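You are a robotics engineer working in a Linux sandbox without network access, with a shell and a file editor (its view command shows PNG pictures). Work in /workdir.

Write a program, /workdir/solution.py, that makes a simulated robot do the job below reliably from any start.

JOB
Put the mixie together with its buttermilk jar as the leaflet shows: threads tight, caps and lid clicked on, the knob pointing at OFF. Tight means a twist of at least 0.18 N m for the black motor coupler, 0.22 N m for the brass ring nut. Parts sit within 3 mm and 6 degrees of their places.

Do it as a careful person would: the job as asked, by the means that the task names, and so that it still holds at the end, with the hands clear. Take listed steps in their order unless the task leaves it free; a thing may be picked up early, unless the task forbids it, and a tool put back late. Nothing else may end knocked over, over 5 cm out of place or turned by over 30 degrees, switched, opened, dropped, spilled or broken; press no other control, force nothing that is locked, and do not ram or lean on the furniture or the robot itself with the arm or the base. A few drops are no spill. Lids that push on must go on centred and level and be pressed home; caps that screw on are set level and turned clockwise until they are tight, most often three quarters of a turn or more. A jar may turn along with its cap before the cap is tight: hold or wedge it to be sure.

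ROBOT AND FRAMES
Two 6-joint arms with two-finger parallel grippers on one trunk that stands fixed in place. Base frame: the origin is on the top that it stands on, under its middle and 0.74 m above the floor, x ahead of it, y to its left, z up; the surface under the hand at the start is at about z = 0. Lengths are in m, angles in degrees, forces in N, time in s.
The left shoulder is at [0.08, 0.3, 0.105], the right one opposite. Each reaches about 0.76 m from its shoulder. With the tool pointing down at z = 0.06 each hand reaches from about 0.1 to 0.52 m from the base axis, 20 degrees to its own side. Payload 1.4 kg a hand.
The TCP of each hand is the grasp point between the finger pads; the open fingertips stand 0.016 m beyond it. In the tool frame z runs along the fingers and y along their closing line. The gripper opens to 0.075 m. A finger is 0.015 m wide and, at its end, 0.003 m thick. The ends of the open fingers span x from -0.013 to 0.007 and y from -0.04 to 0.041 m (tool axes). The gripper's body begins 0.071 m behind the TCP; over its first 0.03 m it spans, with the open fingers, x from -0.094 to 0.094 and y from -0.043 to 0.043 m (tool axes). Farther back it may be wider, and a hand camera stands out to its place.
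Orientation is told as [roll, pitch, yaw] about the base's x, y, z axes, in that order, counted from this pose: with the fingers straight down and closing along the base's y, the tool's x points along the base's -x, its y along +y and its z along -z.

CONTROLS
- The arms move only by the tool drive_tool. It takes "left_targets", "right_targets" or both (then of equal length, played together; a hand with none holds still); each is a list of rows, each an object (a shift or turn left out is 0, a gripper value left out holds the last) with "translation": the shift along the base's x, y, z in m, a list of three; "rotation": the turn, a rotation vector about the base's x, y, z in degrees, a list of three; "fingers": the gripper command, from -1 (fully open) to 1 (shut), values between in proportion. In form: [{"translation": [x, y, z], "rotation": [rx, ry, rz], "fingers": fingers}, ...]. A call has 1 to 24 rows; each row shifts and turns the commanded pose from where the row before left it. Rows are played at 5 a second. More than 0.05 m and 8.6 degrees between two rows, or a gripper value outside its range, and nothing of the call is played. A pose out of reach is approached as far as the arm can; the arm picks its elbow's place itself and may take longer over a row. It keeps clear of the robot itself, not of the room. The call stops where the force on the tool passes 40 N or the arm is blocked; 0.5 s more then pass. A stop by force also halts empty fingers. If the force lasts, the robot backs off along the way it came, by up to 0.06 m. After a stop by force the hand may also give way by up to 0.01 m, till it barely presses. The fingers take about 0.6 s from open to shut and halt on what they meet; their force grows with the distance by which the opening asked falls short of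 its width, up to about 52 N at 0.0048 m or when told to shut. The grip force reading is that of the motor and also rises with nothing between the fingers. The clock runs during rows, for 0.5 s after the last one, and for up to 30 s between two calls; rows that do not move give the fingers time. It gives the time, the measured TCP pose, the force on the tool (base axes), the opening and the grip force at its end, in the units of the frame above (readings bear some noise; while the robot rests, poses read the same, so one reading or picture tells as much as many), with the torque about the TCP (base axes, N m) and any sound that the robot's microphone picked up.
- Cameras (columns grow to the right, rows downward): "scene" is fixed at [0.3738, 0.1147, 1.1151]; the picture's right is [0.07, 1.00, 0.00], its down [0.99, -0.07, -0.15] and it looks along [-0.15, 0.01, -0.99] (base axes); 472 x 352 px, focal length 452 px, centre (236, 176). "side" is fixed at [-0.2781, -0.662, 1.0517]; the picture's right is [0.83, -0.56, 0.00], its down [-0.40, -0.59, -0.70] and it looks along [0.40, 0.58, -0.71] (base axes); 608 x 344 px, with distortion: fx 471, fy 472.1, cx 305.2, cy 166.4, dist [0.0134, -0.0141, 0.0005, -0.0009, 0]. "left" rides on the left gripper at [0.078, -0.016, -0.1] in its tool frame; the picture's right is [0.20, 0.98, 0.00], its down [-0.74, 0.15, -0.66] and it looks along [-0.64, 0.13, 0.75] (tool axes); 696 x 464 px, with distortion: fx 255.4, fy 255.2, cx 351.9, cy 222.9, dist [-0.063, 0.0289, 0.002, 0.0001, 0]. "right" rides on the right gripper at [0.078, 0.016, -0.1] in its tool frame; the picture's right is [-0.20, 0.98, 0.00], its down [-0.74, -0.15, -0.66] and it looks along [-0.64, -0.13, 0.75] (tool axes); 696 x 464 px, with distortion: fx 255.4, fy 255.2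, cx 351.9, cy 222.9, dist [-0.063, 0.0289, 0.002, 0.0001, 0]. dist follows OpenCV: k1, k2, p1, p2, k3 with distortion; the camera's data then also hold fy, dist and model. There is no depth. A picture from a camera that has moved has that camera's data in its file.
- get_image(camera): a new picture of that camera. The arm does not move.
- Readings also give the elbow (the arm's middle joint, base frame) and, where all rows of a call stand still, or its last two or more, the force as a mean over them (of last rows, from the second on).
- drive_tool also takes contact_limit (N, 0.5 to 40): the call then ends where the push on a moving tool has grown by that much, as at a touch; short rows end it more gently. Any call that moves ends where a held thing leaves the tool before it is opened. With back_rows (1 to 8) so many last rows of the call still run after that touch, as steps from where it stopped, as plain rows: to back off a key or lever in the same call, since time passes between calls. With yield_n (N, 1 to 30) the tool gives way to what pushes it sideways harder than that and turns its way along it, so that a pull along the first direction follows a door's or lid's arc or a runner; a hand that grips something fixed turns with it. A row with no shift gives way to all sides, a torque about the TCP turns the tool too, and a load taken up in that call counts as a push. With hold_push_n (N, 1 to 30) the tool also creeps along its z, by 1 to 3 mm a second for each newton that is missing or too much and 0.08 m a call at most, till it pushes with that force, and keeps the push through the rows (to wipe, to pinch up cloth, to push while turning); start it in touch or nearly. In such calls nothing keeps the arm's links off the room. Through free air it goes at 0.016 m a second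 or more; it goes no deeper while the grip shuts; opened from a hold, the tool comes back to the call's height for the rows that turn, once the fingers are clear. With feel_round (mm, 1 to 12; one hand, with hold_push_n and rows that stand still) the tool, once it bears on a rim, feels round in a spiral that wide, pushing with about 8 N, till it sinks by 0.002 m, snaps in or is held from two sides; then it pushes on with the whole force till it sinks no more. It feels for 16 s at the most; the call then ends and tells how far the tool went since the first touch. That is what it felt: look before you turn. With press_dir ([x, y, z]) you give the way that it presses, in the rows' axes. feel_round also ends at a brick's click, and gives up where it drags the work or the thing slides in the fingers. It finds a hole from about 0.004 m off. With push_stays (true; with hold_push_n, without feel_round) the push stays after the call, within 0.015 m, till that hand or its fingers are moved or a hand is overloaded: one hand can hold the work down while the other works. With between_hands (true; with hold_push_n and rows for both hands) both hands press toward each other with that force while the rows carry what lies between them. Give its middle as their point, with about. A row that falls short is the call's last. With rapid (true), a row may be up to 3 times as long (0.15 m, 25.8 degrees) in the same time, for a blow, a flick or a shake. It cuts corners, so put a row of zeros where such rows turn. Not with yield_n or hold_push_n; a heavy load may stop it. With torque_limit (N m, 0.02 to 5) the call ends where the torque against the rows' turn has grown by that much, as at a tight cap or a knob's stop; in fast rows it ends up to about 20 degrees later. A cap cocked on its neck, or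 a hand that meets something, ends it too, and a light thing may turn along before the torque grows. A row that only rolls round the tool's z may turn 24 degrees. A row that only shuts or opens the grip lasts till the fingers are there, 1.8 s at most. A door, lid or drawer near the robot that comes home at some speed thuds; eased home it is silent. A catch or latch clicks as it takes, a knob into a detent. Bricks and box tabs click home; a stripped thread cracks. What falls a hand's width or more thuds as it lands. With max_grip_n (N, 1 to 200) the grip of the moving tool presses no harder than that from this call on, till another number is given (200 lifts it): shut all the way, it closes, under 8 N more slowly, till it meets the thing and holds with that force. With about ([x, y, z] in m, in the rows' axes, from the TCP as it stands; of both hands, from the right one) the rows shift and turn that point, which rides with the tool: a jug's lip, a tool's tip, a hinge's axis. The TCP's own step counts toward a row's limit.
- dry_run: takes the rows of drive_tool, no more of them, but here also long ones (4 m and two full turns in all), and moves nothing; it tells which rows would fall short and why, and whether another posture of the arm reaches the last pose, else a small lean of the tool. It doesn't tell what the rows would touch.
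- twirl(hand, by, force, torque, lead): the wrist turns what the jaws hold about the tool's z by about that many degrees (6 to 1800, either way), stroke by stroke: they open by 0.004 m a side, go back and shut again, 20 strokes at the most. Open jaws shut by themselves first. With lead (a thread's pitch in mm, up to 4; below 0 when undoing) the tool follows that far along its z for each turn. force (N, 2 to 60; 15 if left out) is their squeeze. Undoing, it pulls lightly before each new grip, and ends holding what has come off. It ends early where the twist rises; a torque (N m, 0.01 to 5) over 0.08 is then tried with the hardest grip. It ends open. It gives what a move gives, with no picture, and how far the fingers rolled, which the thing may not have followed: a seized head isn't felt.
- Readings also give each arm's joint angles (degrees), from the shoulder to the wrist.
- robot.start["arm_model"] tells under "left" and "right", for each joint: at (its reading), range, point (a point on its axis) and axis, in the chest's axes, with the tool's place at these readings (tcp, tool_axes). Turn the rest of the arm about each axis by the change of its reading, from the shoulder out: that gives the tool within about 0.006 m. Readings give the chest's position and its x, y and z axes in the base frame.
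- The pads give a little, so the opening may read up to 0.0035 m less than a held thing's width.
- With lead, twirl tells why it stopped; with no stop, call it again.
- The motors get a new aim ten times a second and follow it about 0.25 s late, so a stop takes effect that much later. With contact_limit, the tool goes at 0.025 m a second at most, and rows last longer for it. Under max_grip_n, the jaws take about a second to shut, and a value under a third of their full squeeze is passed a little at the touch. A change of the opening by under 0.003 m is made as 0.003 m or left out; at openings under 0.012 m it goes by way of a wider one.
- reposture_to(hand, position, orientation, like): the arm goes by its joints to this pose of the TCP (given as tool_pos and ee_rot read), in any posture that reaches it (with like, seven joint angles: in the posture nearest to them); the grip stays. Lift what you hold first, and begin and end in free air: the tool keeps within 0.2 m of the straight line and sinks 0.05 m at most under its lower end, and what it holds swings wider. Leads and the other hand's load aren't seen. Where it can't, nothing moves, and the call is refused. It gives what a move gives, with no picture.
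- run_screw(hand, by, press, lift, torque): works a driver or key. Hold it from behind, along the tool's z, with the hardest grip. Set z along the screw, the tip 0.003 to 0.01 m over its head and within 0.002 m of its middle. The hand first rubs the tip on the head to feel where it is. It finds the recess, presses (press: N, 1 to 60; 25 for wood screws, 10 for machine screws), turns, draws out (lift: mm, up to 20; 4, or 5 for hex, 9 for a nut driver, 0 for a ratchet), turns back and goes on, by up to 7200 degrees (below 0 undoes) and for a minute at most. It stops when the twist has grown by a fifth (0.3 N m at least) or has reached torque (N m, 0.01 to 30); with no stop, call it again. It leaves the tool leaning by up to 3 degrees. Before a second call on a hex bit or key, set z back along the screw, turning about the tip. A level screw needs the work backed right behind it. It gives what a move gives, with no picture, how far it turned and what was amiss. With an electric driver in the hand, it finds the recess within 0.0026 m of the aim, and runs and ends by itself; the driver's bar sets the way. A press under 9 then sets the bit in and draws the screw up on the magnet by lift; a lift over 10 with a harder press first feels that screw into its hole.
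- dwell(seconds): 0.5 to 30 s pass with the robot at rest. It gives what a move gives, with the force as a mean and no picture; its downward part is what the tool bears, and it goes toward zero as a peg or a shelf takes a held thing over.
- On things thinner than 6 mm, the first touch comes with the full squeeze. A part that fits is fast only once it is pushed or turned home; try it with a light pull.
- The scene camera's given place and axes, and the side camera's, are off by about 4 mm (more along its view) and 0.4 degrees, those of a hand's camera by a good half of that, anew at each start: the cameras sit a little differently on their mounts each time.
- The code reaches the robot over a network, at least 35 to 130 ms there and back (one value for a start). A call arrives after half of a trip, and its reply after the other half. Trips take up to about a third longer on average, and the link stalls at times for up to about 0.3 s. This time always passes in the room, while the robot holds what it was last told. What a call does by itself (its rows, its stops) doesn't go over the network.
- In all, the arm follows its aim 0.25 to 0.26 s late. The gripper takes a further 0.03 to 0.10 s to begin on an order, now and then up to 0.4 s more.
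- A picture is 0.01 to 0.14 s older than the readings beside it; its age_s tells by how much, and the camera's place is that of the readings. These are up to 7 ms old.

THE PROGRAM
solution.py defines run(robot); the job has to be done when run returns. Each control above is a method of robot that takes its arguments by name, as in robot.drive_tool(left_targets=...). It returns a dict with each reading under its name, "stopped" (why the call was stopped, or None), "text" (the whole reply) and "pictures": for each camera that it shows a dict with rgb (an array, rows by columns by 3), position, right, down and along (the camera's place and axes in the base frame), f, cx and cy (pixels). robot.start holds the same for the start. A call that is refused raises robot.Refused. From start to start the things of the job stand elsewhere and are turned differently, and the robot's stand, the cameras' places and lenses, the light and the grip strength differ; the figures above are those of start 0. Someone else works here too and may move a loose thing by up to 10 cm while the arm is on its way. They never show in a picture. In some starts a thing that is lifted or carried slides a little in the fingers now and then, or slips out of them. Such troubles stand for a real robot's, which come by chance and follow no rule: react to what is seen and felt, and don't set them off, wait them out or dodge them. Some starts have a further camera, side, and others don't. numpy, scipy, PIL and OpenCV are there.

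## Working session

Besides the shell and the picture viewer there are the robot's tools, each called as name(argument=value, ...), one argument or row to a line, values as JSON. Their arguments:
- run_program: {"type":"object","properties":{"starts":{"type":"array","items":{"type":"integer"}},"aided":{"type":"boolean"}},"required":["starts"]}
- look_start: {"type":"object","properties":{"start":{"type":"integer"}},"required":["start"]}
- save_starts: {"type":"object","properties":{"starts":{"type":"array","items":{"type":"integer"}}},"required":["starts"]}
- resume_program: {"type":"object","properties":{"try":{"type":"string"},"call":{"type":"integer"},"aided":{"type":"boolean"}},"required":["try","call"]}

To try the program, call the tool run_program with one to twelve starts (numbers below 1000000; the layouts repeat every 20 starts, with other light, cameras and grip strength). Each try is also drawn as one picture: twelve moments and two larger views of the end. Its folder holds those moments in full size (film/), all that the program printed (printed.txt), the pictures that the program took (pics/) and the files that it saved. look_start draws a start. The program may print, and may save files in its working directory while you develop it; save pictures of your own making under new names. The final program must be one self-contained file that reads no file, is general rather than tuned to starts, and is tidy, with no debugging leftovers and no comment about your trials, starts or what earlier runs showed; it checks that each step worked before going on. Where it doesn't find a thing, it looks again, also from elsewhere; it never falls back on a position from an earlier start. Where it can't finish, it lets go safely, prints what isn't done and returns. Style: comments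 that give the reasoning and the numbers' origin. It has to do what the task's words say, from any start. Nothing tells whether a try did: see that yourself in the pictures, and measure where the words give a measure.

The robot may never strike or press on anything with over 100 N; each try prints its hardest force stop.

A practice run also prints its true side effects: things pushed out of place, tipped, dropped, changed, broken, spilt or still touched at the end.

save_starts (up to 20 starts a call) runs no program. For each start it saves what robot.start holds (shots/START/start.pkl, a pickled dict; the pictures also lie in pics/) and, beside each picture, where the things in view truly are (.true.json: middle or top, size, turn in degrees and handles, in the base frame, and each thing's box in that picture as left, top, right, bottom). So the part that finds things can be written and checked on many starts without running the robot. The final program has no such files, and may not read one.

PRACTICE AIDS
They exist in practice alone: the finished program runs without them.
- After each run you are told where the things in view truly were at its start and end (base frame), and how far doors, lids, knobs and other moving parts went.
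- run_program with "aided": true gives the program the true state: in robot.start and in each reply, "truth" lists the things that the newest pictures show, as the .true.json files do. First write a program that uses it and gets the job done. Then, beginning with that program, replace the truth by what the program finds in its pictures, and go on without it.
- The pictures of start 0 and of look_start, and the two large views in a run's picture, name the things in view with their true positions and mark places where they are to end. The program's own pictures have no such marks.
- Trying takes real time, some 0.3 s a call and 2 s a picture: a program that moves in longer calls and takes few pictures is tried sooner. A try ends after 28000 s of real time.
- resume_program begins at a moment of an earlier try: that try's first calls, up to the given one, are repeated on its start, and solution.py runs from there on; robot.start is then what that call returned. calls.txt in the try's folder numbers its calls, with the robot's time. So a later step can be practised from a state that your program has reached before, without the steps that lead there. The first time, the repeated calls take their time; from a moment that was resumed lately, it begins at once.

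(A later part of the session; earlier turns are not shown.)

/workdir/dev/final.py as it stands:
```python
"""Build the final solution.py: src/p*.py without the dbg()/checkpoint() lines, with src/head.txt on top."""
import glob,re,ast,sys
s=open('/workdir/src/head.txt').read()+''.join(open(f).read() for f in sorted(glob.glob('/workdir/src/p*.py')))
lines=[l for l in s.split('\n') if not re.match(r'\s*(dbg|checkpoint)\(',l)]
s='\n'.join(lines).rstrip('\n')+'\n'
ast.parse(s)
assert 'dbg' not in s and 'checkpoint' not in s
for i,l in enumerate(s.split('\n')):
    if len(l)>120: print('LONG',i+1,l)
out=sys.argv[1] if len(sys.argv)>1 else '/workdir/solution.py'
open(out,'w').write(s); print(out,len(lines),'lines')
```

```bash
cd /workdir && cat runs/037_start219/printed.txt | grep -v '^#' | head -20; dev/at 037_start219 'grip jar' 2 22 160 1 | head -50
```

```text
jar: something is in the left hand's way
DONE
real 2768 cpu 231
TURN 0.0 19
grip jar left -18 17
371 l n24 [97.6 66.3 9.4] [46.8 -11.2 -148.1] [0.49] -> [430 544.1 124] [-5.8 -17.9 -15.4] F[-9.8 -7.8 -6.2] T[0.14 -0.3 0.0] g18.5/0.1
372 l n2 [0 0 0] [0 0 0] -> [430.7 544.2 124.5] [-5.6 -18.1 -15.5] F[-0.1 0.3 -0.7] T[0.08 -0.18 0.01] g18.5/0.0
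rest [8.1 7.3 2.6]
look 373 jar:0.82 knob:0.88 fing:0.95 | jar [394.1 471 3.8] tilt[0.3 0.2] yaw -4.3 TRUE [408.5 472.2 4] top 72 tilt 0 yaw -4.0
374 l n4 [-6.4 -4.8 -25.5] [-0.8 1.7 -0.4] -> [414 533.6 94.6] [-9.3 -14.7 -15.0] F[3.3 1.7 1.5] T[-0.04 0.01 0.02] g18.5/0.1
look 375 jar:0.80 knob:0.90 fing:0.93 | jar [394.2 471 3.8] tilt[0.3 0.2] yaw -4.3 TRUE [408.5 472.2 4] top 72 tilt 0 yaw -4.0
376 l n6 [1.1 0.5 -22] [0.1 -0.2 0] -> [414.6 533.8 90.7] [-8.2 -15.4 -15.2] F[1.8 2.4 8.5] T[-0.05 0.08 0.01] g18.5/0.1
settle [7.9 3.6 -15.1] [0.6 -1 -0.2]
## jar: something is in the left hand's way
377 l n5 [-7.9 -3.5 14.6] [-0.6 1.1 0.2] -> [410.8 531.8 91.9] [-9.2 -14.6 -14.9] F[-3.2 -1.4 -0.1] T[0.03 -0.08 0.03] g18.5/0.0
378 l n5 [-4 -2.1 21.1] [-0.7 1 0] -> [411.7 533 112.5] [-9.0 -14.8 -15.0] F[-1.7 -1.4 -1.5] T[0.06 -0.12 0.01] g18.5/0.2
379 r n5 [-1.1 0.5 0.5] [-0.3 0.1 -0.3] -> [311.9 0.7 168.5] [47.9 23.3 -26.6] F[0.9 0.8 0.3] T[0.01 0.01 -0.02] g75.1/0.0
CHECKPOINT jar 379 t 696.6 real 1146
380 r n24 [-51.3 -530.3 52.6] [-60 -1.7 -37.4] -> [261.9 -529.7 217.1] [2.3 -23.6 -52.9] F[-0.3 0.6 -2.0] T[-0.02 -0.04 -0.01] g75.1/0.1
381 r n2 [0 0 0] [0 0 0] -> [261.7 -529.9 217] [2.4 -23.6 -52.9] F[0.8 0.2 -0.8] T[-0.02 -0.03 -0.03] g75.1/0.0
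rest [0.6 -0.2 -4.3]
382 l n24 [-143.1 -491.7 34.4] [12 -2.8 -62.8] [-1.0] -> [264.2 38.5 143.8] [-8.0 -11.6 -78.2] F[1.5 -1.9 1.1] T[0.03 0.02 -0.01] g74.7/0.1
383 l n5 [-44.8 13.4 -31.4] [6.1 5.3 -2.8] -> [217.3 52 113.8] [-12.2 -4.7 -80.2] F[1.6 -1.5 0.3] T[0.02 -0.01 -0.02] g74.7/0.0
rest [-5.4 -1.4 -0.9]
```

```bash
cd /workdir && python3 dev/final.py && python3 -c "import ast;ast.parse(open('solution.py').read())" && awk 'length>120' solution.py | wc -l && grep -n 'dbg\|checkpoint\|open(\|pickle\|truth' solution.py; wc -l solution.py; python3 -m pyflakes solution.py 2>&1 | head; python3 -c "import solution"; cp solution.py old/final_038.py
```

```text
/workdir/solution.py 1983 lines
0
1982 solution.py
python3.13: No module named pyflakes
```

run_program(
  starts=[224,225,226,227,228,229,230,231,232,233,234,235],
)

```text
start 224: the program ran to its end; ended at 1488 s after 849 calls; force stops 0; side effects: none; picture: runs/038_start224/film.png
truly, at the start (base frame, m): mixie motor middle [0.282, 0.096, 0.059], turned -93.0 degrees; grey drip shield middle [0.242, -0.065, 0.008], turned -90.0 degrees; jar spindle middle [0.242, -0.225, 0.042], turned -90.0 degrees; black jar foot middle [0.218, 0.475, 0.037], turned -82.0 degrees; red seal middle [0.224, 0.299, 0.015], turned -82.0 degrees; steel mixie jar middle [0.388, 0.467, 0.038], turned -82.0 degrees; orange spacer middle [0.313, 0.311, 0.016], turned -82.0 degrees; wavy whipper middle [0.332, -0.16, 0.01], turned -90.0 degrees; black motor coupler middle [0.242, -0.145, 0.014], turned -90.0 degrees; brass ring nut middle [0.332, -0.07, 0.01], turned -90.0 degrees; blue spindle cap middle [0.332, -0.25, 0.013], turned -90.0 degrees; white jar lid middle [0.442, -0.11, 0.018],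 turned -90.0 degrees; red lid stopper middle [0.447, -0.26, 0.015], turned -90.0 degrees; speed knob middle [0.407, 0.324, 0.013], turned -82.0 degrees; dark green tray middle [0.357, -0.17, 0.007], turned -90.0 degrees; teal tray middle [0.32, 0.413, 0.011], turned -82.0 degrees
truly, at the end (base frame, m): mixie motor middle [0.282, 0.096, 0.059], turned -93.0 degrees; grey drip shield middle [0.312, 0.095, 0.104], turned -62.0 degrees; black jar foot middle [0.311, 0.092, 0.133], turned 147.0 degrees; red seal middle [0.312, 0.095, 0.145], turned -151.0 degrees; steel mixie jar middle [0.31, 0.072, 0.182], turned -92.0 degrees; orange spacer middle [0.312, 0.094, 0.169], turned -121.0 degrees; black motor coupler middle [0.312, 0.095, 0.117], turned -102.0 degrees; brass ring nut middle [0.312, 0.094, 0.157], turned -98.0 degrees; blue spindle cap middle [0.312, 0.094, 0.194], turned -63.0 degrees; white jar lid middle [0.311, 0.093, 0.224], turned -97.0 degrees; red lid stopper middle [0.311, 0.093, 0.24], turned -40.0 degrees; speed knob middle [0.2, 0.101, 0.051], turned -93.0 degrees; dishcloth middle [0.156, -0.497, 0.019], its own corners [[0.114, -0.474, 0.001], [0.111, -0.553, 0.007], [0.253, -0.544, 0.002], [0.3, -0.422, 0.001]], 27% lying open; teal tray middle [0.32, 0.413, 0.011], turned -82.0 degrees; dark green tray middle [0.357, -0.17, 0.007], turned -90.0 degrees
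The mixie is put together.

start 225: the program ran to its end; ended at 1453 s after 876 calls; force stops 0; side effects: none; picture: runs/038_start225/film.png
truly, at the start (base frame, m): mixie motor middle [0.27, 0.007, 0.059], turned -95.0 degrees; grey drip shield middle [0.236, -0.159, 0.008], turned -92.0 degrees; jar spindle middle [0.231, -0.319, 0.042], turned -92.0 degrees; black jar foot middle [0.24, 0.357, 0.037], turned -92.0 degrees; red seal middle [0.217, 0.183, 0.015], turned -92.0 degrees; steel mixie jar middle [0.406, 0.321, 0.038], turned -92.0 degrees; orange spacer middle [0.307, 0.18, 0.016], turned -92.0 degrees; wavy whipper middle [0.323, -0.257, 0.01], turned -92.0 degrees; black motor coupler middle [0.234, -0.239, 0.014], turned -92.0 degrees; brass ring nut middle [0.326, -0.167, 0.01], turned -92.0 degrees; blue spindle cap middle [0.32, -0.347, 0.013], turned -92.0 degrees; white jar lid middle [0.435, -0.21, 0.018], turned -92.0 degrees; red lid stopper middle [0.435, -0.36, 0.015], turned -92.0 degrees; speed knob middle [0.402, 0.178, 0.013], turned -92.0 degrees; dark green tray middle [0.348, -0.268, 0.007], turned -92.0 degrees; teal tray middle [0.33, 0.28, 0.011], turned -92.0 degrees
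truly, at the end (base frame, m): mixie motor middle [0.27, 0.007, 0.059], turned -95.0 degrees; grey drip shield middle [0.299, 0.004, 0.104], turned -54.0 degrees; jar spindle middle [0.299, 0.004, 0.157], turned -17.0 degrees; black jar foot middle [0.298, 0.002, 0.133], turned 145.0 degrees; red seal middle [0.299, 0.005, 0.145], turned -121.0 degrees; steel mixie jar middle [0.297, -0.017, 0.182], turned -94.0 degrees; orange spacer middle [0.299, 0.004, 0.169], turned -120.0 degrees; wavy whipper middle [0.299, 0.004, 0.179], turned -50.0 degrees; black motor coupler middle [0.3, 0.004, 0.117], turned -62.0 degrees; brass ring nut middle [0.299, 0.004, 0.157], turned -75.0 degrees; blue spindle cap middle [0.299, 0.004, 0.194], turned -26.0 degrees; white jar lid middle [0.299, 0.004, 0.224], turned -58.0 degrees; red lid stopper middle [0.299, 0.004, 0.24], turned -29.0 degrees; speed knob middle [0.187, 0.013, 0.051], turned -95.0 degrees; dishcloth middle [0.156, -0.597, 0.019], its own corners [[0.114, -0.574, 0.001], [0.111, -0.653, 0.007], [0.253, -0.644, 0.002], [0.3, -0.522, 0.001]], 27% lying open; teal tray middle [0.33, 0.28, 0.011], turned -92.0 degrees
lid: the lid was moved
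The mixie is put together.

start 226: the program ran to its end; ended at 1382 s after 774 calls; force stops 0; side effects: none; picture: runs/038_start226/film.png
truly, at the start (base frame, m): mixie motor middle [0.322, 0.113, 0.059], turned -90.0 degrees; grey drip shield middle [0.236, -0.061, 0.008], turned -90.0 degrees; jar spindle middle [0.237, -0.221, 0.042], turned -90.0 degrees; black jar foot middle [0.23, 0.46, 0.037], turned -91.0 degrees; red seal middle [0.21, 0.285, 0.015], turned -91.0 degrees; steel mixie jar middle [0.397, 0.426, 0.038], turned -91.0 degrees; orange spacer middle [0.3, 0.283, 0.016], turned -91.0 degrees; wavy whipper middle [0.326, -0.156, 0.01], turned -90.0 degrees; black motor coupler middle [0.236, -0.141, 0.014], turned -90.0 degrees; brass ring nut middle [0.326, -0.066, 0.01], turned -90.0 degrees; blue spindle cap middle [0.327, -0.246, 0.013], turned -90.0 degrees; white jar lid middle [0.436, -0.105, 0.018], turned -90.0 degrees; red lid stopper middle [0.442, -0.255, 0.015], turned -90.0 degrees; speed knob middle [0.395, 0.282, 0.013], turned -91.0 degrees; teal tray middle [0.321, 0.383, 0.011], turned -91.0 degrees; dark green tray middle [0.351, -0.166, 0.007], turned -90.0 degrees
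truly, at the end (base frame, m): mixie motor middle [0.322, 0.113, 0.059], turned -90.0 degrees; grey drip shield middle [0.352, 0.112, 0.104], turned -46.0 degrees; jar spindle middle [0.352, 0.112, 0.157], turned -50.0 degrees; black jar foot middle [0.351, 0.11, 0.133], turned 150.0 degrees; red seal middle [0.351, 0.113, 0.145], turned -150.0 degrees; steel mixie jar middle [0.351, 0.091, 0.182], turned -90.0 degrees; orange spacer middle [0.352, 0.112, 0.169], turned -118.0 degrees; wavy whipper middle [0.352, 0.113, 0.179], turned -59.0 degrees; black motor coupler middle [0.352, 0.113, 0.117], turned -53.0 degrees; brass ring nut middle [0.352, 0.112, 0.157], turned -77.0 degrees; blue spindle cap middle [0.352, 0.112, 0.194], turned -57.0 degrees; white jar lid middle [0.351, 0.112, 0.224], turned -76.0 degrees; red lid stopper middle [0.351, 0.112, 0.24], turned -10.0 degrees; speed knob middle [0.239, 0.114, 0.051], turned -91.0 degrees; dishcloth middle [0.156, -0.497, 0.019], its own corners [[0.114, -0.474, 0.001], [0.111, -0.553, 0.007], [0.253, -0.544, 0.002], [0.3, -0.422, 0.001]], 27% lying open; teal tray middle [0.321, 0.383, 0.011], turned -91.0 degrees
shield: the shield was moved
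The mixie is put together.

start 227: the program ran to its end; ended at 1584 s after 900 calls; force stops 0; side effects: none; picture: runs/038_start227/film.png
truly, at the start (base frame, m): mixie motor middle [0.3, 0.111, 0.059], turned -100.0 degrees; grey drip shield middle [0.229, -0.061, 0.008], turned -90.0 degrees; jar spindle middle [0.228, -0.221, 0.042], turned -90.0 degrees; black jar foot middle [0.24, 0.521, 0.037], turned -101.0 degrees; red seal middle [0.19, 0.352, 0.015], turned -101.0 degrees; steel mixie jar middle [0.398, 0.459, 0.038], turned -101.0 degrees; orange spacer middle [0.278, 0.335, 0.016], turned -101.0 degrees; wavy whipper middle [0.319, -0.156, 0.01], turned -90.0 degrees; black motor coupler middle [0.229, -0.141, 0.014], turned -90.0 degrees; brass ring nut middle [0.319, -0.066, 0.01], turned -90.0 degrees; blue spindle cap middle [0.318, -0.246, 0.013], turned -90.0 degrees; white jar lid middle [0.429, -0.107, 0.018], turned -90.0 degrees; red lid stopper middle [0.433, -0.257, 0.015], turned -90.0 degrees; speed knob middle [0.372, 0.317, 0.013], turned -101.0 degrees; dark green tray middle [0.344, -0.167, 0.007], turned -90.0 degrees; teal tray middle [0.317, 0.43, 0.011], turned -101.0 degrees
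truly, at the end (base frame, m): mixie motor middle [0.3, 0.111, 0.059], turned -100.0 degrees; grey drip shield middle [0.33, 0.106, 0.104], turned -60.0 degrees; jar spindle middle [0.329, 0.105, 0.157], turned -45.0 degrees; black jar foot middle [0.327, 0.104, 0.133], turned 140.0 degrees; red seal middle [0.328, 0.106, 0.145], turned 168.0 degrees; steel mixie jar middle [0.325, 0.085, 0.182], turned -101.0 degrees; orange spacer middle [0.329, 0.104, 0.169], turned -145.0 degrees; wavy whipper middle [0.329, 0.104, 0.179], turned -55.0 degrees; black motor coupler middle [0.329, 0.106, 0.117], turned -55.0 degrees; brass ring nut middle [0.329, 0.105, 0.157], turned -81.0 degrees; blue spindle cap middle [0.329, 0.104, 0.194], turned -58.0 degrees; white jar lid middle [0.328, 0.106, 0.224], turned -79.0 degrees; red lid stopper middle [0.328, 0.106, 0.24], turned -14.0 degrees; speed knob middle [0.218, 0.126, 0.051], turned -101.0 degrees; dishcloth middle [0.156, -0.497, 0.019], its own corners [[0.114, -0.474, 0.001], [0.111, -0.553, 0.007], [0.253, -0.544, 0.002], [0.3, -0.422, 0.001]], 27% lying open; teal tray middle [0.317, 0.43, 0.011], turned -101.0 degrees
The mixie is put together.

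start 228: the program ran to its end; ended at 1826 s after 1152 calls; force stops 0; side effects: none; picture: runs/038_start228/film.png
truly, at the start (base frame, m): mixie motor middle [0.287, 0.0, 0.059], turned -89.0 degrees; grey drip shield middle [0.226, -0.17, 0.008], turned -87.0 degrees; jar spindle middle [0.235, -0.329, 0.042], turned -87.0 degrees; black jar foot middle [0.212, 0.348, 0.037], turned -81.0 degrees; red seal middle [0.221, 0.172, 0.015], turned -81.0 degrees; steel mixie jar middle [0.383, 0.342, 0.038], turned -81.0 degrees; orange spacer middle [0.31, 0.185, 0.016], turned -81.0 degrees; wavy whipper middle [0.321, -0.26, 0.01], turned -87.0 degrees; black motor coupler middle [0.23, -0.25, 0.014], turned -87.0 degrees; brass ring nut middle [0.316, -0.17, 0.01], turned -87.0 degrees; blue spindle cap middle [0.326, -0.35, 0.013], turned -87.0 degrees; white jar lid middle [0.428, -0.204, 0.018], turned -87.0 degrees; red lid stopper middle [0.441, -0.353, 0.015], turned -87.0 degrees; speed knob middle [0.404, 0.2, 0.013], turned -81.0 degrees; dark green tray middle [0.346, -0.268, 0.007], turned -87.0 degrees; teal tray middle [0.315, 0.287, 0.011], turned -81.0 degrees
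truly, at the end (base frame, m): mixie motor middle [0.287, 0.0, 0.059], turned -89.0 degrees; jar spindle middle [0.317, 0.001, 0.157], turned 0.0 degrees; black jar foot middle [0.315, -0.001, 0.133], turned 151.0 degrees; red seal middle [0.316, 0.001, 0.145], turned -93.0 degrees; steel mixie jar middle [0.317, -0.019, 0.182], turned -88.0 degrees; orange spacer middle [0.317, 0.001, 0.169], turned -107.0 degrees; wavy whipper middle [0.317, 0.001, 0.179], turned -47.0 degrees; black motor coupler middle [0.317, 0.0, 0.117], turned -45.0 degrees; brass ring nut middle [0.316, 0.001, 0.157], turned -57.0 degrees; blue spindle cap middle [0.317, 0.001, 0.194], turned -27.0 degrees; white jar lid middle [0.317, 0.002, 0.224], turned -53.0 degrees; red lid stopper middle [0.317, 0.002, 0.24], turned -31.0 degrees; speed knob middle [0.204, -0.002, 0.051], turned -89.0 degrees; dishcloth middle [0.156, -0.597, 0.019], its own corners [[0.114, -0.574, 0.001], [0.111, -0.653, 0.007], [0.253, -0.644, 0.002], [0.3, -0.522, 0.001]], 27% lying open; teal tray middle [0.315, 0.287, 0.011], turned -81.0 degrees; dark green tray middle [0.347, -0.268, 0.007], turned -87.0 degrees
The mixie is put together.

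start 229: the program ran to its end; ended at 1448 s after 810 calls; force stops 0; side effects: none; picture: runs/038_start229/film.png
truly, at the start (base frame, m): mixie motor middle [0.277, 0.11, 0.059], turned -92.0 degrees; grey drip shield middle [0.242, -0.065, 0.008], turned -90.0 degrees; jar spindle middle [0.242, -0.225, 0.042], turned -90.0 degrees; black jar foot middle [0.227, 0.48, 0.037], turned -85.0 degrees; red seal middle [0.223, 0.304, 0.015], turned -85.0 degrees; steel mixie jar middle [0.396, 0.462, 0.038], turned -85.0 degrees; orange spacer middle [0.313, 0.311, 0.016], turned -85.0 degrees; wavy whipper middle [0.332, -0.16, 0.01], turned -90.0 degrees; black motor coupler middle [0.242, -0.145, 0.014], turned -90.0 degrees; brass ring nut middle [0.332, -0.07, 0.01], turned -90.0 degrees; blue spindle cap middle [0.332, -0.25, 0.013], turned -90.0 degrees; white jar lid middle [0.442, -0.11, 0.018], turned -90.0 degrees; red lid stopper middle [0.447, -0.26, 0.015], turned -90.0 degrees; speed knob middle [0.408, 0.318, 0.013], turned -85.0 degrees; teal tray middle [0.325, 0.412, 0.011], turned -85.0 degrees; dark green tray middle [0.357, -0.17, 0.007], turned -90.0 degrees
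truly, at the end (base frame, m): mixie motor middle [0.181, 0.132, 0.059], turned -90.0 degrees; grey drip shield middle [0.211, 0.133, 0.104], turned -73.0 degrees; jar spindle middle [0.212, 0.133, 0.157], turned -63.0 degrees; black jar foot middle [0.21, 0.13, 0.133], turned 152.0 degrees; red seal middle [0.211, 0.133, 0.145], turned -164.0 degrees; steel mixie jar middle [0.212, 0.112, 0.182], turned -86.0 degrees; orange spacer middle [0.212, 0.133, 0.169], turned -134.0 degrees; wavy whipper middle [0.211, 0.133, 0.179], turned -71.0 degrees; black motor coupler middle [0.212, 0.133, 0.117], turned -69.0 degrees; brass ring nut middle [0.212, 0.133, 0.157], turned -105.0 degrees; blue spindle cap middle [0.212, 0.133, 0.194], turned -29.0 degrees; white jar lid middle [0.211, 0.133, 0.224], turned -89.0 degrees; red lid stopper middle [0.211, 0.133, 0.24], turned -23.0 degrees; speed knob middle [0.099, 0.132, 0.052], turned -142.0 degrees; dishcloth middle [0.156, -0.497, 0.019], its own corners [[0.114, -0.474, 0.001], [0.111, -0.553, 0.007], [0.253, -0.544, 0.002], [0.3, -0.422, 0.001]], 27% lying open; teal tray middle [0.325, 0.412, 0.011], turned -85.0 degrees
knob: the left hand is caught
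knob: the left hand is caught
knob: the left hand is caught
knob: the left hand is caught
knob: the left hand is caught
knob: the left hand is caught
knob: the left hand is caught
knob: the left hand is caught
Not done: knob (the left hand is caught).

start 230: the program ran to its end; ended at 1458 s after 809 calls; force stops 0; side effects: none; picture: runs/038_start230/film.png
truly, at the start (base frame, m): mixie motor middle [0.292, 0.101, 0.059], turned -84.0 degrees; grey drip shield middle [0.242, -0.065, 0.008], turned -90.0 degrees; jar spindle middle [0.242, -0.225, 0.042], turned -90.0 degrees; black jar foot middle [0.243, 0.489, 0.037], turned -89.0 degrees; red seal middle [0.23, 0.314, 0.015], turned -89.0 degrees; steel mixie jar middle [0.411, 0.462, 0.038], turned -89.0 degrees; orange spacer middle [0.32, 0.316, 0.016], turned -89.0 degrees; wavy whipper middle [0.332, -0.16, 0.01], turned -90.0 degrees; black motor coupler middle [0.242, -0.145, 0.014], turned -90.0 degrees; brass ring nut middle [0.332, -0.07, 0.01], turned -90.0 degrees; blue spindle cap middle [0.332, -0.25, 0.013], turned -90.0 degrees; white jar lid middle [0.442, -0.11, 0.018], turned -90.0 degrees; red lid stopper middle [0.447, -0.26, 0.015], turned -90.0 degrees; speed knob middle [0.415, 0.319, 0.013], turned -89.0 degrees; teal tray middle [0.337, 0.417, 0.011], turned -89.0 degrees; dark green tray middle [0.357, -0.17, 0.007], turned -90.0 degrees
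truly, at the end (base frame, m): mixie motor middle [0.292, 0.101, 0.059], turned -84.0 degrees; grey drip shield middle [0.323, 0.104, 0.104], turned -61.0 degrees; jar spindle middle [0.322, 0.104, 0.157], turned -54.0 degrees; black jar foot middle [0.321, 0.101, 0.133], turned 156.0 degrees; red seal middle [0.321, 0.103, 0.145], turned -162.0 degrees; steel mixie jar middle [0.324, 0.082, 0.182], turned -82.0 degrees; wavy whipper middle [0.322, 0.103, 0.179], turned -64.0 degrees; black motor coupler middle [0.322, 0.104, 0.118], turned -78.0 degrees; brass ring nut middle [0.322, 0.103, 0.157], turned -93.0 degrees; blue spindle cap middle [0.322, 0.103, 0.194], turned -64.0 degrees; white jar lid middle [0.321, 0.103, 0.224], turned -95.0 degrees; red lid stopper middle [0.321, 0.103, 0.24], turned -38.0 degrees; speed knob middle [0.21, 0.092, 0.051], turned -84.0 degrees; dishcloth middle [0.156, -0.497, 0.019], its own corners [[0.114, -0.474, 0.001], [0.111, -0.553, 0.007], [0.253, -0.544, 0.002], [0.3, -0.422, 0.001]], 27% lying open; teal tray middle [0.337, 0.417, 0.011], turned -89.0 degrees; dark green tray middle [0.357, -0.17, 0.007], turned -90.0 degrees
coupler: the coupler was moved
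coupler: a pose is out of the right arm's reach
The mixie is put together.

start 231: the program ran to its end; ended at 1561 s after 873 calls; force stops 0; side effects: none; picture: runs/038_start231/film.png
truly, at the start (base frame, m): mixie motor middle [0.284, 0.11, 0.059], turned -96.0 degrees; grey drip shield middle [0.242, -0.065, 0.008], turned -90.0 degrees; jar spindle middle [0.242, -0.225, 0.042], turned -90.0 degrees; black jar foot middle [0.265, 0.465, 0.037], turned -90.0 degrees; red seal middle [0.247, 0.29, 0.015], turned -90.0 degrees; steel mixie jar middle [0.432, 0.434, 0.038], turned -90.0 degrees; orange spacer middle [0.337, 0.29, 0.016], turned -90.0 degrees; wavy whipper middle [0.332, -0.16, 0.01], turned -90.0 degrees; black motor coupler middle [0.242, -0.145, 0.014], turned -90.0 degrees; brass ring nut middle [0.332, -0.07, 0.01], turned -90.0 degrees; blue spindle cap middle [0.332, -0.25, 0.013], turned -90.0 degrees; white jar lid middle [0.442, -0.11, 0.018], turned -90.0 degrees; red lid stopper middle [0.447, -0.26, 0.015], turned -90.0 degrees; speed knob middle [0.432, 0.29, 0.013], turned -90.0 degrees; teal tray middle [0.357, 0.39, 0.011], turned -90.0 degrees; dark green tray middle [0.357, -0.17, 0.007], turned -90.0 degrees
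truly, at the end (base frame, m): mixie motor middle [0.284, 0.11, 0.059], turned -96.0 degrees; grey drip shield middle [0.314, 0.107, 0.104], turned -61.0 degrees; jar spindle middle [0.314, 0.107, 0.157], turned -59.0 degrees; black jar foot middle [0.313, 0.105, 0.133], turned 143.0 degrees; red seal middle [0.314, 0.107, 0.145], turned -143.0 degrees; steel mixie jar middle [0.312, 0.086, 0.182], turned -95.0 degrees; orange spacer middle [0.314, 0.107, 0.169], turned -125.0 degrees; wavy whipper middle [0.314, 0.107, 0.179], turned -58.0 degrees; black motor coupler middle [0.314, 0.107, 0.117], turned -58.0 degrees; brass ring nut middle [0.315, 0.107, 0.157], turned -82.0 degrees; blue spindle cap middle [0.314, 0.107, 0.194], turned -62.0 degrees; white jar lid middle [0.314, 0.107, 0.224], turned -80.0 degrees; red lid stopper middle [0.314, 0.107, 0.24], turned -37.0 degrees; speed knob middle [0.202, 0.119, 0.051], turned -97.0 degrees; dishcloth middle [0.156, -0.497, 0.019], its own corners [[0.114, -0.474, 0.001], [0.111, -0.553, 0.007], [0.253, -0.544, 0.002], [0.3, -0.422, 0.001]], 27% lying open; teal tray middle [0.357, 0.39, 0.011], turned -90.0 degrees
knob: the knob was moved
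The mixie is put together.

start 232: the program ran to its end; ended at 1592 s after 892 calls; force stops 0; side effects: none; picture: runs/038_start232/film.png
truly, at the start (base frame, m): mixie motor middle [0.313, 0.104, 0.059], turned -85.0 degrees; grey drip shield middle [0.234, -0.061, 0.008], turned -91.0 degrees; jar spindle middle [0.23, -0.221, 0.042], turned -91.0 degrees; black jar foot middle [0.23, 0.463, 0.037], turned -86.0 degrees; red seal middle [0.224, 0.288, 0.015], turned -86.0 degrees; steel mixie jar middle [0.399, 0.443, 0.038], turned -86.0 degrees; orange spacer middle [0.314, 0.294, 0.016], turned -86.0 degrees; wavy whipper middle [0.322, -0.158, 0.01], turned -91.0 degrees; black motor coupler middle [0.232, -0.141, 0.014], turned -91.0 degrees; brass ring nut middle [0.324, -0.068, 0.01], turned -91.0 degrees; blue spindle cap middle [0.32, -0.248, 0.013], turned -91.0 degrees; white jar lid middle [0.433, -0.111, 0.018], turned -91.0 degrees; red lid stopper middle [0.435, -0.261, 0.015], turned -91.0 degrees; speed knob middle [0.408, 0.3, 0.013], turned -86.0 degrees; teal tray middle [0.327, 0.395, 0.011], turned -86.0 degrees; dark green tray middle [0.347, -0.169, 0.007], turned -91.0 degrees
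truly, at the end (base frame, m): mixie motor middle [0.313, 0.104, 0.059], turned -85.0 degrees; grey drip shield middle [0.343, 0.107, 0.104], turned -28.0 degrees; black jar foot middle [0.342, 0.104, 0.133], turned 155.0 degrees; red seal middle [0.343, 0.107, 0.145], turned -147.0 degrees; steel mixie jar middle [0.347, 0.085, 0.182], turned -83.0 degrees; orange spacer middle [0.343, 0.107, 0.169], turned -118.0 degrees; wavy whipper middle [0.343, 0.107, 0.179], turned -58.0 degrees; black motor coupler middle [0.343, 0.107, 0.117], turned -55.0 degrees; brass ring nut middle [0.343, 0.106, 0.157], turned -79.0 degrees; blue spindle cap middle [0.343, 0.107, 0.194], turned -60.0 degrees; white jar lid middle [0.344, 0.106, 0.224], turned -93.0 degrees; red lid stopper middle [0.344, 0.106, 0.24], turned -12.0 degrees; speed knob middle [0.231, 0.097, 0.051], turned -84.0 degrees; dishcloth middle [0.156, -0.497, 0.019], its own corners [[0.114, -0.474, 0.001], [0.111, -0.553, 0.007], [0.253, -0.544, 0.002], [0.3, -0.422, 0.001]], 27% lying open; teal tray middle [0.327, 0.395, 0.011], turned -86.0 degrees; dark green tray middle [0.347, -0.169, 0.007], turned -91.0 degrees
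shield: the shield was moved
The mixie is put together.

start 233: the program ran to its end; ended at 1644 s after 890 calls; force stops 0; side effects: none; picture: runs/038_start233/film.png
truly, at the start (base frame, m): mixie motor middle [0.327, 0.094, 0.059], turned -87.0 degrees; grey drip shield middle [0.236, -0.07, 0.008], turned -97.0 degrees; jar spindle middle [0.215, -0.229, 0.042], turned -97.0 degrees; black jar foot middle [0.237, 0.482, 0.037], turned -86.0 degrees; red seal middle [0.233, 0.307, 0.015], turned -86.0 degrees; steel mixie jar middle [0.406, 0.464, 0.038], turned -86.0 degrees; orange spacer middle [0.323, 0.314, 0.016], turned -86.0 degrees; wavy whipper middle [0.313, -0.176, 0.01], turned -97.0 degrees; black motor coupler middle [0.226, -0.149, 0.014], turned -97.0 degrees; brass ring nut middle [0.325, -0.087, 0.01], turned -97.0 degrees; blue spindle cap middle [0.301, -0.265, 0.013], turned -97.0 degrees; white jar lid middle [0.428, -0.141, 0.018], turned -97.0 degrees; red lid stopper middle [0.414, -0.29, 0.015], turned -97.0 degrees; speed knob middle [0.417, 0.321, 0.013], turned -86.0 degrees; dark green tray middle [0.336, -0.189, 0.007], turned -97.0 degrees; teal tray middle [0.335, 0.415, 0.011], turned -86.0 degrees
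truly, at the end (base frame, m): mixie motor middle [0.327, 0.094, 0.059], turned -87.0 degrees; grey drip shield middle [0.357, 0.096, 0.104], turned -67.0 degrees; jar spindle middle [0.357, 0.095, 0.157], turned -58.0 degrees; black jar foot middle [0.356, 0.093, 0.133], turned 152.0 degrees; red seal middle [0.358, 0.094, 0.145], turned -151.0 degrees; steel mixie jar middle [0.358, 0.073, 0.182], turned -88.0 degrees; orange spacer middle [0.357, 0.095, 0.169], turned -123.0 degrees; wavy whipper middle [0.357, 0.095, 0.179], turned -66.0 degrees; black motor coupler middle [0.357, 0.096, 0.117], turned -51.0 degrees; brass ring nut middle [0.358, 0.095, 0.157], turned -114.0 degrees; white jar lid middle [0.357, 0.094, 0.224], turned -98.0 degrees; red lid stopper middle [0.357, 0.094, 0.24], turned -17.0 degrees; speed knob middle [0.244, 0.091, 0.051], turned -87.0 degrees; dishcloth middle [0.156, -0.497, 0.019], its own corners [[0.114, -0.474, 0.001], [0.111, -0.553, 0.007], [0.253, -0.544, 0.002], [0.3, -0.422, 0.001]], 27% lying open; teal tray middle [0.335, 0.415, 0.011], turned -86.0 degrees; dark green tray middle [0.336, -0.189, 0.007], turned -97.0 degrees
jar: the jar has slid in the fingers
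The mixie is put together.

start 234: the program ran to its end; ended at 1626 s after 886 calls; force stops 0; side effects: none; picture: runs/038_start234/film.png
truly, at the start (base frame, m): mixie motor middle [0.316, 0.101, 0.059], turned -89.0 degrees; grey drip shield middle [0.233, -0.058, 0.008], turned -95.0 degrees; jar spindle middle [0.218, -0.217, 0.042], turned -95.0 degrees; black jar foot middle [0.226, 0.466, 0.037], turned -83.0 degrees; red seal middle [0.231, 0.291, 0.015], turned -83.0 degrees; steel mixie jar middle [0.396, 0.457, 0.038], turned -83.0 degrees; orange spacer middle [0.32, 0.302, 0.016], turned -83.0 degrees; wavy whipper middle [0.314, -0.161, 0.01], turned -95.0 degrees; black motor coupler middle [0.226, -0.138, 0.014], turned -95.0 degrees; brass ring nut middle [0.322, -0.071, 0.01], turned -95.0 degrees; blue spindle cap middle [0.306, -0.25, 0.013], turned -95.0 degrees; white jar lid middle [0.428, -0.12, 0.018], turned -95.0 degrees; red lid stopper middle [0.42, -0.27, 0.015], turned -95.0 degrees; speed knob middle [0.415, 0.314, 0.013], turned -83.0 degrees; teal tray middle [0.327, 0.404, 0.011], turned -83.0 degrees; dark green tray middle [0.338, -0.173, 0.007], turned -95.0 degrees
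truly, at the end (base frame, m): mixie motor middle [0.316, 0.101, 0.059], turned -89.0 degrees; grey drip shield middle [0.346, 0.102, 0.104], turned -64.0 degrees; jar spindle middle [0.346, 0.101, 0.157], turned -59.0 degrees; black jar foot middle [0.345, 0.099, 0.133], turned 151.0 degrees; red seal middle [0.345, 0.101, 0.145], turned -143.0 degrees; steel mixie jar middle [0.347, 0.08, 0.182], turned -87.0 degrees; orange spacer middle [0.346, 0.102, 0.169], turned -116.0 degrees; wavy whipper middle [0.346, 0.102, 0.179], turned -56.0 degrees; black motor coupler middle [0.346, 0.102, 0.117], turned -45.0 degrees; brass ring nut middle [0.346, 0.101, 0.157], turned -81.0 degrees; blue spindle cap middle [0.346, 0.101, 0.194], turned -62.0 degrees; white jar lid middle [0.346, 0.101, 0.224], turned -95.0 degrees; red lid stopper middle [0.346, 0.101, 0.24], turned -21.0 degrees; speed knob middle [0.233, 0.1, 0.051], turned -87.0 degrees; dishcloth middle [0.156, -0.497, 0.019], its own corners [[0.114, -0.474, 0.001], [0.111, -0.553, 0.007], [0.253, -0.544, 0.002], [0.3, -0.422, 0.001]], 27% lying open; teal tray middle [0.327, 0.404, 0.011], turned -83.0 degrees
stopper: the stopper was moved
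The mixie is put together.

start 235: the program ran to its end; ended at 1502 s after 821 calls; force stops 0; side effects: none; picture: runs/038_start235/film.png
truly, at the start (base frame, m): mixie motor middle [0.296, 0.122, 0.059], turned -86.0 degrees; grey drip shield middle [0.235, -0.058, 0.008], turned -89.0 degrees; jar spindle middle [0.239, -0.218, 0.042], turned -89.0 degrees; black jar foot middle [0.253, 0.478, 0.037], turned -89.0 degrees; red seal middle [0.238, 0.302, 0.015], turned -89.0 degrees; steel mixie jar middle [0.421, 0.449, 0.038], turned -89.0 degrees; orange spacer middle [0.328, 0.304, 0.016], turned -89.0 degrees; wavy whipper middle [0.327, -0.151, 0.01], turned -89.0 degrees; black motor coupler middle [0.237, -0.138, 0.014], turned -89.0 degrees; brass ring nut middle [0.325, -0.061, 0.01], turned -89.0 degrees; blue spindle cap middle [0.329, -0.241, 0.013], turned -89.0 degrees; white jar lid middle [0.436, -0.098, 0.018], turned -89.0 degrees; red lid stopper middle [0.444, -0.248, 0.015], turned -89.0 degrees; speed knob middle [0.423, 0.305, 0.013], turned -89.0 degrees; teal tray middle [0.347, 0.404, 0.011], turned -89.0 degrees; dark green tray middle [0.352, -0.16, 0.007], turned -89.0 degrees
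truly, at the end (base frame, m): mixie motor middle [0.296, 0.122, 0.059], turned -86.0 degrees; grey drip shield middle [0.326, 0.124, 0.104], turned -68.0 degrees; black jar foot middle [0.326, 0.121, 0.133], turned 154.0 degrees; red seal middle [0.327, 0.123, 0.145], turned -139.0 degrees; steel mixie jar middle [0.328, 0.102, 0.182], turned -84.0 degrees; orange spacer middle [0.327, 0.123, 0.169], turned -123.0 degrees; black motor coupler middle [0.326, 0.124, 0.117], turned -50.0 degrees; brass ring nut middle [0.327, 0.123, 0.157], turned -75.0 degrees; blue spindle cap middle [0.327, 0.124, 0.194], turned -56.0 degrees; white jar lid middle [0.326, 0.123, 0.224], turned -76.0 degrees; red lid stopper middle [0.326, 0.123, 0.24], turned -14.0 degrees; speed knob middle [0.214, 0.115, 0.051], turned -85.0 degrees; dishcloth middle [0.156, -0.497, 0.019], its own corners [[0.114, -0.474, 0.001], [0.111, -0.553, 0.007], [0.253, -0.544, 0.002], [0.3, -0.422, 0.001]], 27% lying open; teal tray middle [0.347, 0.404, 0.011], turned -89.0 degrees; dark green tray middle [0.352, -0.16, 0.007], turned -89.0 degrees
shield: the shield was moved
The mixie is put together.
```

View /workdir/runs/038_start229/film.png

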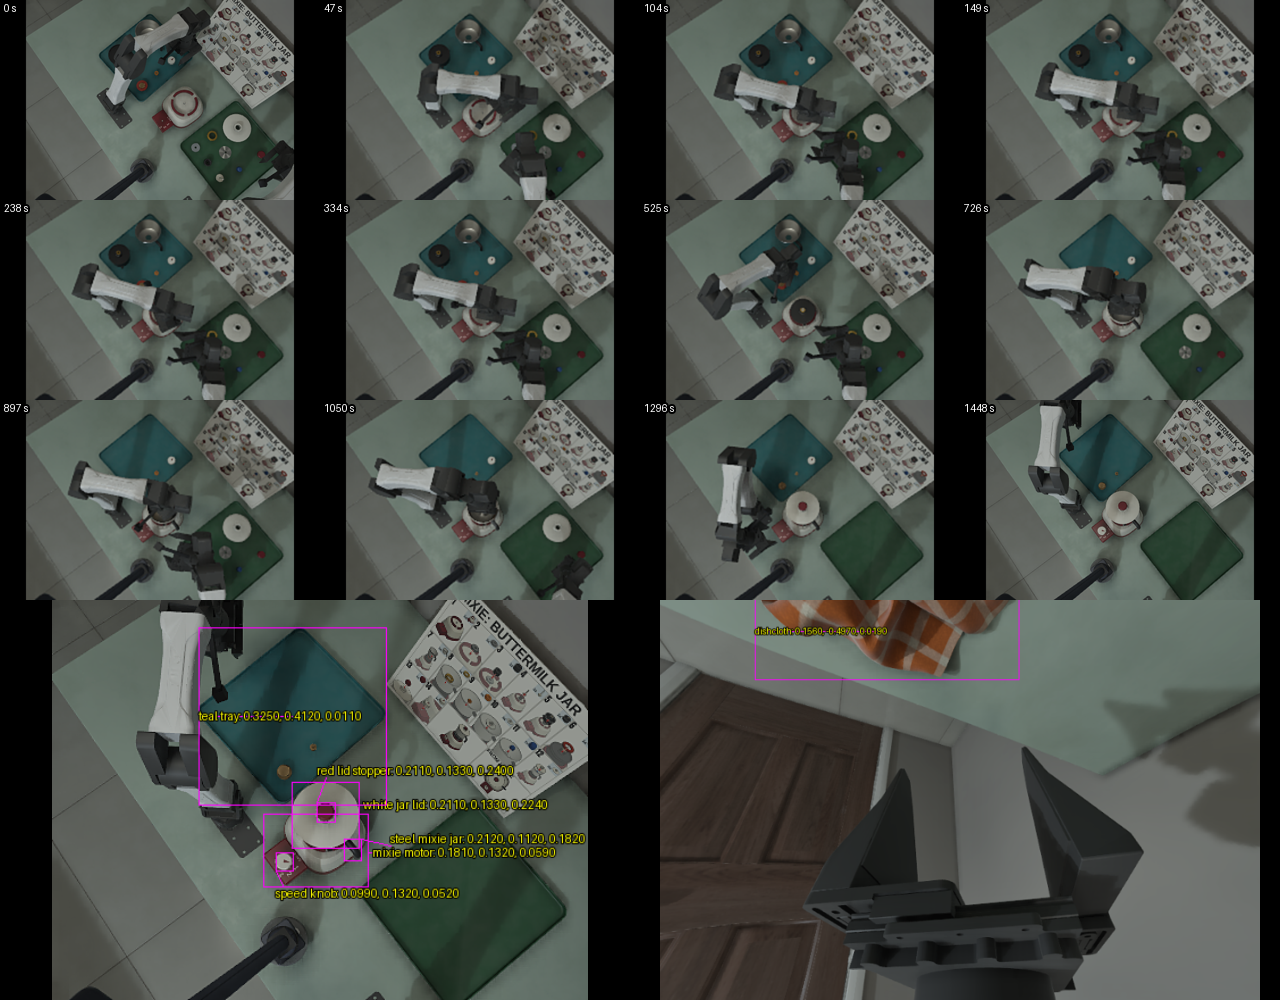

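```bash
cd /workdir && ls runs/038_start229 runs/038_start229/film && ls runs/038_start229/pics | tail -30 && tail -75 runs/038_start229/calls.txt | cut -c1-260
```

```text
runs/038_start229:
calls.txt
film
film.png
pics
printed.txt
solution.py

runs/038_start229/film:
00_0s.png
01_47s.png
02_104s.png
03_149s.png
04_238s.png
05_334s.png
06_525s.png
07_726s.png
08_897s.png
09_1050s.png
10_1296s.png
11_1448s.png
788_left.json
788_left.png
792_left.json
792_left.png
794_left.json
794_left.png
796_left.json
796_left.png
798_left.json
798_left.png
802_left.json
802_left.png
806_left.json
806_left.png
809_left.json
809_left.png
810_right.json
810_right.png
812_left.json
812_left.png
813_right.json
813_right.png
820_left.json
820_left.png
821_right.json
821_right.png
834_left.json
834_left.png
835_right.json
835_right.png
736 1322.0 s drive_tool
737 1322.0 s get_image
738 1324.0 s drive_tool
739 1324.0 s get_image
740 1325.9 s drive_tool
741 1327.9 s drive_tool
742 1330.0 s drive_tool
743 1330.1 s get_image
744 1331.5 s drive_tool
745 1337.8 s drive_tool
746 1342.8 s drive_tool
747 1342.9 s get_image
748 1349.8 s drive_tool
749 1352.4 s drive_tool
750 1352.5 s get_image
751 1352.5 s get_image
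752 1354.8 s drive_tool
753 1354.8 s get_image
754 1354.9 s get_image
755 1357.2 s drive_tool
756 1359.0 s drive_tool
757 1360.8 s drive_tool
758 1362.6 s drive_tool
759 1364.4 s drive_tool
760 1364.5 s get_image
761 1364.6 s get_image
762 1366.6 s drive_tool
763 1368.2 s drive_tool
764 1369.8 s drive_tool
765 1372.2 s drive_tool
766 1373.8 s drive_tool
767 1375.2 s drive_tool
768 1376.0 s drive_tool
769 1376.8 s drive_tool
770 1377.7 s drive_tool
771 1378.5 s drive_tool
772 1379.3 s drive_tool
773 1382.3 s drive_tool
774 1382.3 s get_image
775 1382.4 s get_image
776 1384.6 s drive_tool
777 1385.6 s drive_tool
778 1386.7 s drive_tool
779 1387.5 s drive_tool
780 1389.7 s drive_tool
781 1391.1 s drive_tool
782 1391.9 s drive_tool
783 1394.3 s drive_tool
784 1395.7 s drive_tool
785 1396.5 s drive_tool
786 1398.8 s drive_tool
787 1400.2 s drive_tool
788 1401.0 s drive_tool
789 1403.5 s drive_tool
790 1404.9 s drive_tool
791 1405.7 s drive_tool
792 1408.0 s drive_tool
793 1409.4 s drive_tool
794 1410.2 s drive_tool
795 1412.4 s drive_tool
796 1413.4 s drive_tool
797 1414.2 s drive_tool
798 1416.3 s drive_tool
799 1417.7 s drive_tool
800 1418.5 s drive_tool
801 1420.7 s drive_tool
802 1422.1 s drive_tool
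803 1428.4 s drive_tool
804 1433.4 s drive_tool
805 1434.8 s drive_tool
806 1436.4 s drive_tool
807 1438.0 s drive_tool
808 1439.7 s drive_tool
809 1446.0 s drive_tool
810 1448.4 s drive_tool
```

```bash
cd /workdir && python3 - <<'E'
from PIL import Image
import glob
fs=['809_left','810_right','820_left','821_right','834_left','835_right']
W,H=696,464
o=Image.new('RGB',(W*2,H*3))
for i,f in enumerate(fs):
    o.paste(Image.open(f'runs/038_start229/pics/{f}.png'),((i%2)*W,(i//2)*H))
o.save('pics/o.png')
E
cat dev/e7.py; cat dev/build.sh; cat dev/harness.py
```

```text
def main(robot):
    b=begin(robot,Job)
    try:
        if not STATE:
            b.survey()
            for n in b.parts: dbg('SURVEY',show(b,n))
        for n in list(STEPS)[list(STEPS).index(getattr(b,'now','shield')):]:
            b.now=n; b.complete(n)
        print('DONE'); checkpoint(b,'end')
    except Failed as e: print('GAVE UP',e)
    b.retire()
#!/bin/bash
# usage: build.sh exp.py [state.bin]
cd /workdir; LC_ALL=C; cat src/p*.py dev/harness.py > dev/sol.py
(cat dev/sol.py $1; if [ -n "$2" ]; then echo "STATE='$(base64 -w0 $2)'"; else echo "STATE=None"; fi) > solution.py
python3 -c "import solution"


# ======== DEV HARNESS
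import pickle, time, zlib, base64, os, traceback, sys, io
np.set_printoptions(suppress=True, linewidth=200, precision=1)
FULL = {'mixie motor':'motor','grey drip shield':'shield','jar spindle':'spindle','black jar foot':'foot','red seal':'seal','steel mixie jar':'jar','orange spacer':'spacer','wavy whipper':'whipper','black motor coupler':'coupler','brass ring nut':'nut','blue spindle cap':'cap','white jar lid':'lid','red lid stopper':'stopper','speed knob':'knob'}
def true_pose(t):
    n=FULL[t['name']]; R=turn(Z,t['yaw']+90)
    off={'motor':[.03,0,0],'foot':[-.0027,0,0],'jar':[0,.0213,0]}.get(n,[0,0,0])
    return Pose(R,np.r_[t['centre'][:2],t['foot_top_z'][0]]+R@off)
STD=('mean force','time','tool_pos','ee_rot','wrist_force','ft_torque','finger_gap','grip_force','joint angles','elbow','chest','joints allow')
class Spy:
    def __init__(s,r): s.r=r; s.start=r.start; s.Refused=r.Refused; s.n=0; s.saved=-1; s.truth={}; s.note(r.start); s.f=open('calls.log','w'); s.t=0
    def note(s,o):
        for t in o.get('truth') or []:
            if t['name'] in FULL: s.truth[FULL[t['name']]]=t
    def __getattr__(s,name):
        def f(**kw):
            o=getattr(s.r,name)(**kw); s.n+=1; s.note(o)
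            if name=='get_image': s.last=o['pictures'][kw['camera']]; s.f.write(f"{s.n} image {kw['camera']}\n"); return o
            h=kw.get('hand') or ('right' if 'right_targets' in kw else 'left'); rows=kw.get(h+'_targets',[]); s.t=o.get('time',s.t)
            tr=sum((np.array(r.get('translation',[0,0,0])) for r in rows),np.zeros(3))*1e3; ro=sum((np.array(r.get('rotation',[0,0,0])) for r in rows),np.zeros(3))
            ex=' | '.join(l for l in o['text'].split('\n') if not any(k in l.split(':')[0] for k in STD))
            s.line=f"{s.n} t{o.get('time')} {name[:5]} {h[0]} n{len(rows)} {tr} {ro} { {k:v for k,v in kw.items() if 'targets' not in k} or ''} {[round(r['fingers'],2) for r in rows if 'fingers' in r] or ''} -> {np.array(o.get(h+'_tool_pos',0))*1e3} {o.get(h+'_ee_rot')} F{o.get(h+'_wrist_force')} T{o.get(h+'_ft_torque')} g{o.get(h+'_finger_gap',0)*1e3:.1f}/{o.get(h+'_grip_force')} {ex}"
            s.line=' '.join(s.line.split()).replace('[ ','[').replace(' ]',']').replace(', ',' ')
            s.f.write(s.line+'\n'); s.f.flush()
            return o
        return f
_print=print
def print(*a):
    t=' '.join(' '.join(str(x) for x in a).split(' ')); _print(t)
    if SPY: SPY.f.write('## '+t+'\n'); SPY.f.flush()
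def dbg(*a):
    if SPY: SPY.f.write('#  '+' '.join(' '.join(str(x) for x in a).split())+'\n'); SPY.f.flush()
    else: _print(*a)
SPY=None
class _P(pickle.Pickler):
    def persistent_id(s,o):
        if isinstance(o,type) and globals().get(o.__name__) is o and o.__module__==__name__: return o.__name__
        if isinstance(o,Spy): return 'SPY'
        if isinstance(o,Picture): return 'NONE'
NONE=None
class _U(pickle.Unpickler):
    def persistent_load(s,k): return globals()[k]
def dumps(o):
    f=io.BytesIO(); _P(f).dump(o); return zlib.compress(f.getvalue(),1)
def loads(b): return _U(io.BytesIO(zlib.decompress(b))).load()
def tilt(p): return np.degrees(p.R[:2,2])
def show(b,n):
    p=b.parts[n].pose(); s=f'{n} {p.p*1e3} tilt{tilt(p)} yaw {heading(p.R[:,0]):.1f}'
    if 'motor' in b.parts and n!='motor' and p.p[2]>.035: s+=f" rel {(b.parts['motor'].pose().inv()@p).p*1e3}"
    t=SPY.truth.get(n) if SPY else None
    if t: s+=f" TRUE {true_pose(t).p*1e3} top {t['foot_top_z'][1]*1e3:.0f} tilt {t['tilt']} yaw {wrap(t['yaw']+90)}"
    return s
_snap=Bench.snap
def snap(s,arm):
    p=_snap(s,arm); d=dict(SPY.last); d['rgb']=cv2.imencode('.png',d['rgb'])[1].tobytes(); p.raw=(arm.side,d); return p
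Bench.snap=snap
_fit=Belief.fit
def fit(s,pictures,bodies,solids,*a,**k):
    if not SPY or s is not BENCH.belief: return _fit(s,pictures,bodies,solids,*a,**k)
    new=SPY.saved!=SPY.n; SPY.saved=SPY.n; pre=new and dumps(BENCH); t=time.process_time()
    r=_fit(s,pictures,bodies,solids,*a,**k)
    with open('looks.pkl','ab') as f: new and pickle.dump(dict(n=SPY.n,pre=pre,pics=[p.raw for p in pictures],names=[b.name for b in bodies],truth=dict(SPY.truth)),f)
    dbg('look' if new else 'relook',SPY.n,f'{time.process_time()-t:.1f}s',' '.join(f'{n[:4]}:{v:.2f}' for n,v in r.items()),'|',show(BENCH,bodies[0].name) if bodies else '')
    return r
Belief.fit=fit
def checkpoint(b,tag):
    open(f'state_{SPY.n}.bin','wb').write(dumps((b,SPY.truth,SPY.n))); dbg('CHECKPOINT',tag,SPY.n,'t',SPY.t,'real',round(time.time()-T0))
def begin(robot,cls):
    global SPY,BENCH,T0
    T0=time.time(); SPY=Spy(robot)
    if STATE:
        BENCH,tr,SPY.n=loads(base64.b64decode(STATE)); SPY.truth={**tr,**SPY.truth}; BENCH.__class__=cls; refresh(BENCH); BENCH.pictures=[]; BENCH.agreement={}
    else: BENCH=cls(SPY)
    return BENCH
def _add(b,n,pose,sd): b.parts[n]=Body(b.belief,n,SHAPES[n],None,pose,sd)
Bench.add=_add
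_run=run
def run(robot):
    try: main(robot)
    except Exception as e: dbg(' < '.join(f'{f.name}:{f.lineno}' for f in traceback.extract_tb(e.__traceback__)[::-1])); print('EXC',repr(e))
    print('real',round(time.time()-T0),'cpu',round(time.process_time()))
def refresh(b):
    b.robot=SPY
    for a in b.arms: a.sign=1 if a.side=='left' else -1
    b.trust=getattr(b,'trust',dict.fromkeys(SHAPES,1.0)); b.clicks=getattr(b,'clicks',int(vars(b).get('clicked',0))); b.attempt=getattr(b,'attempt',0)
    for a in b.arms: a.shut=getattr(a,'shut',bool(a.held)); a.hand.shapes=[(s,Pose()) for s in HAND]
    for n,p in b.parts.items(): p.shapes=[s if isinstance(s,tuple) else (s,Pose()) for s in SHAPES[n]]
```

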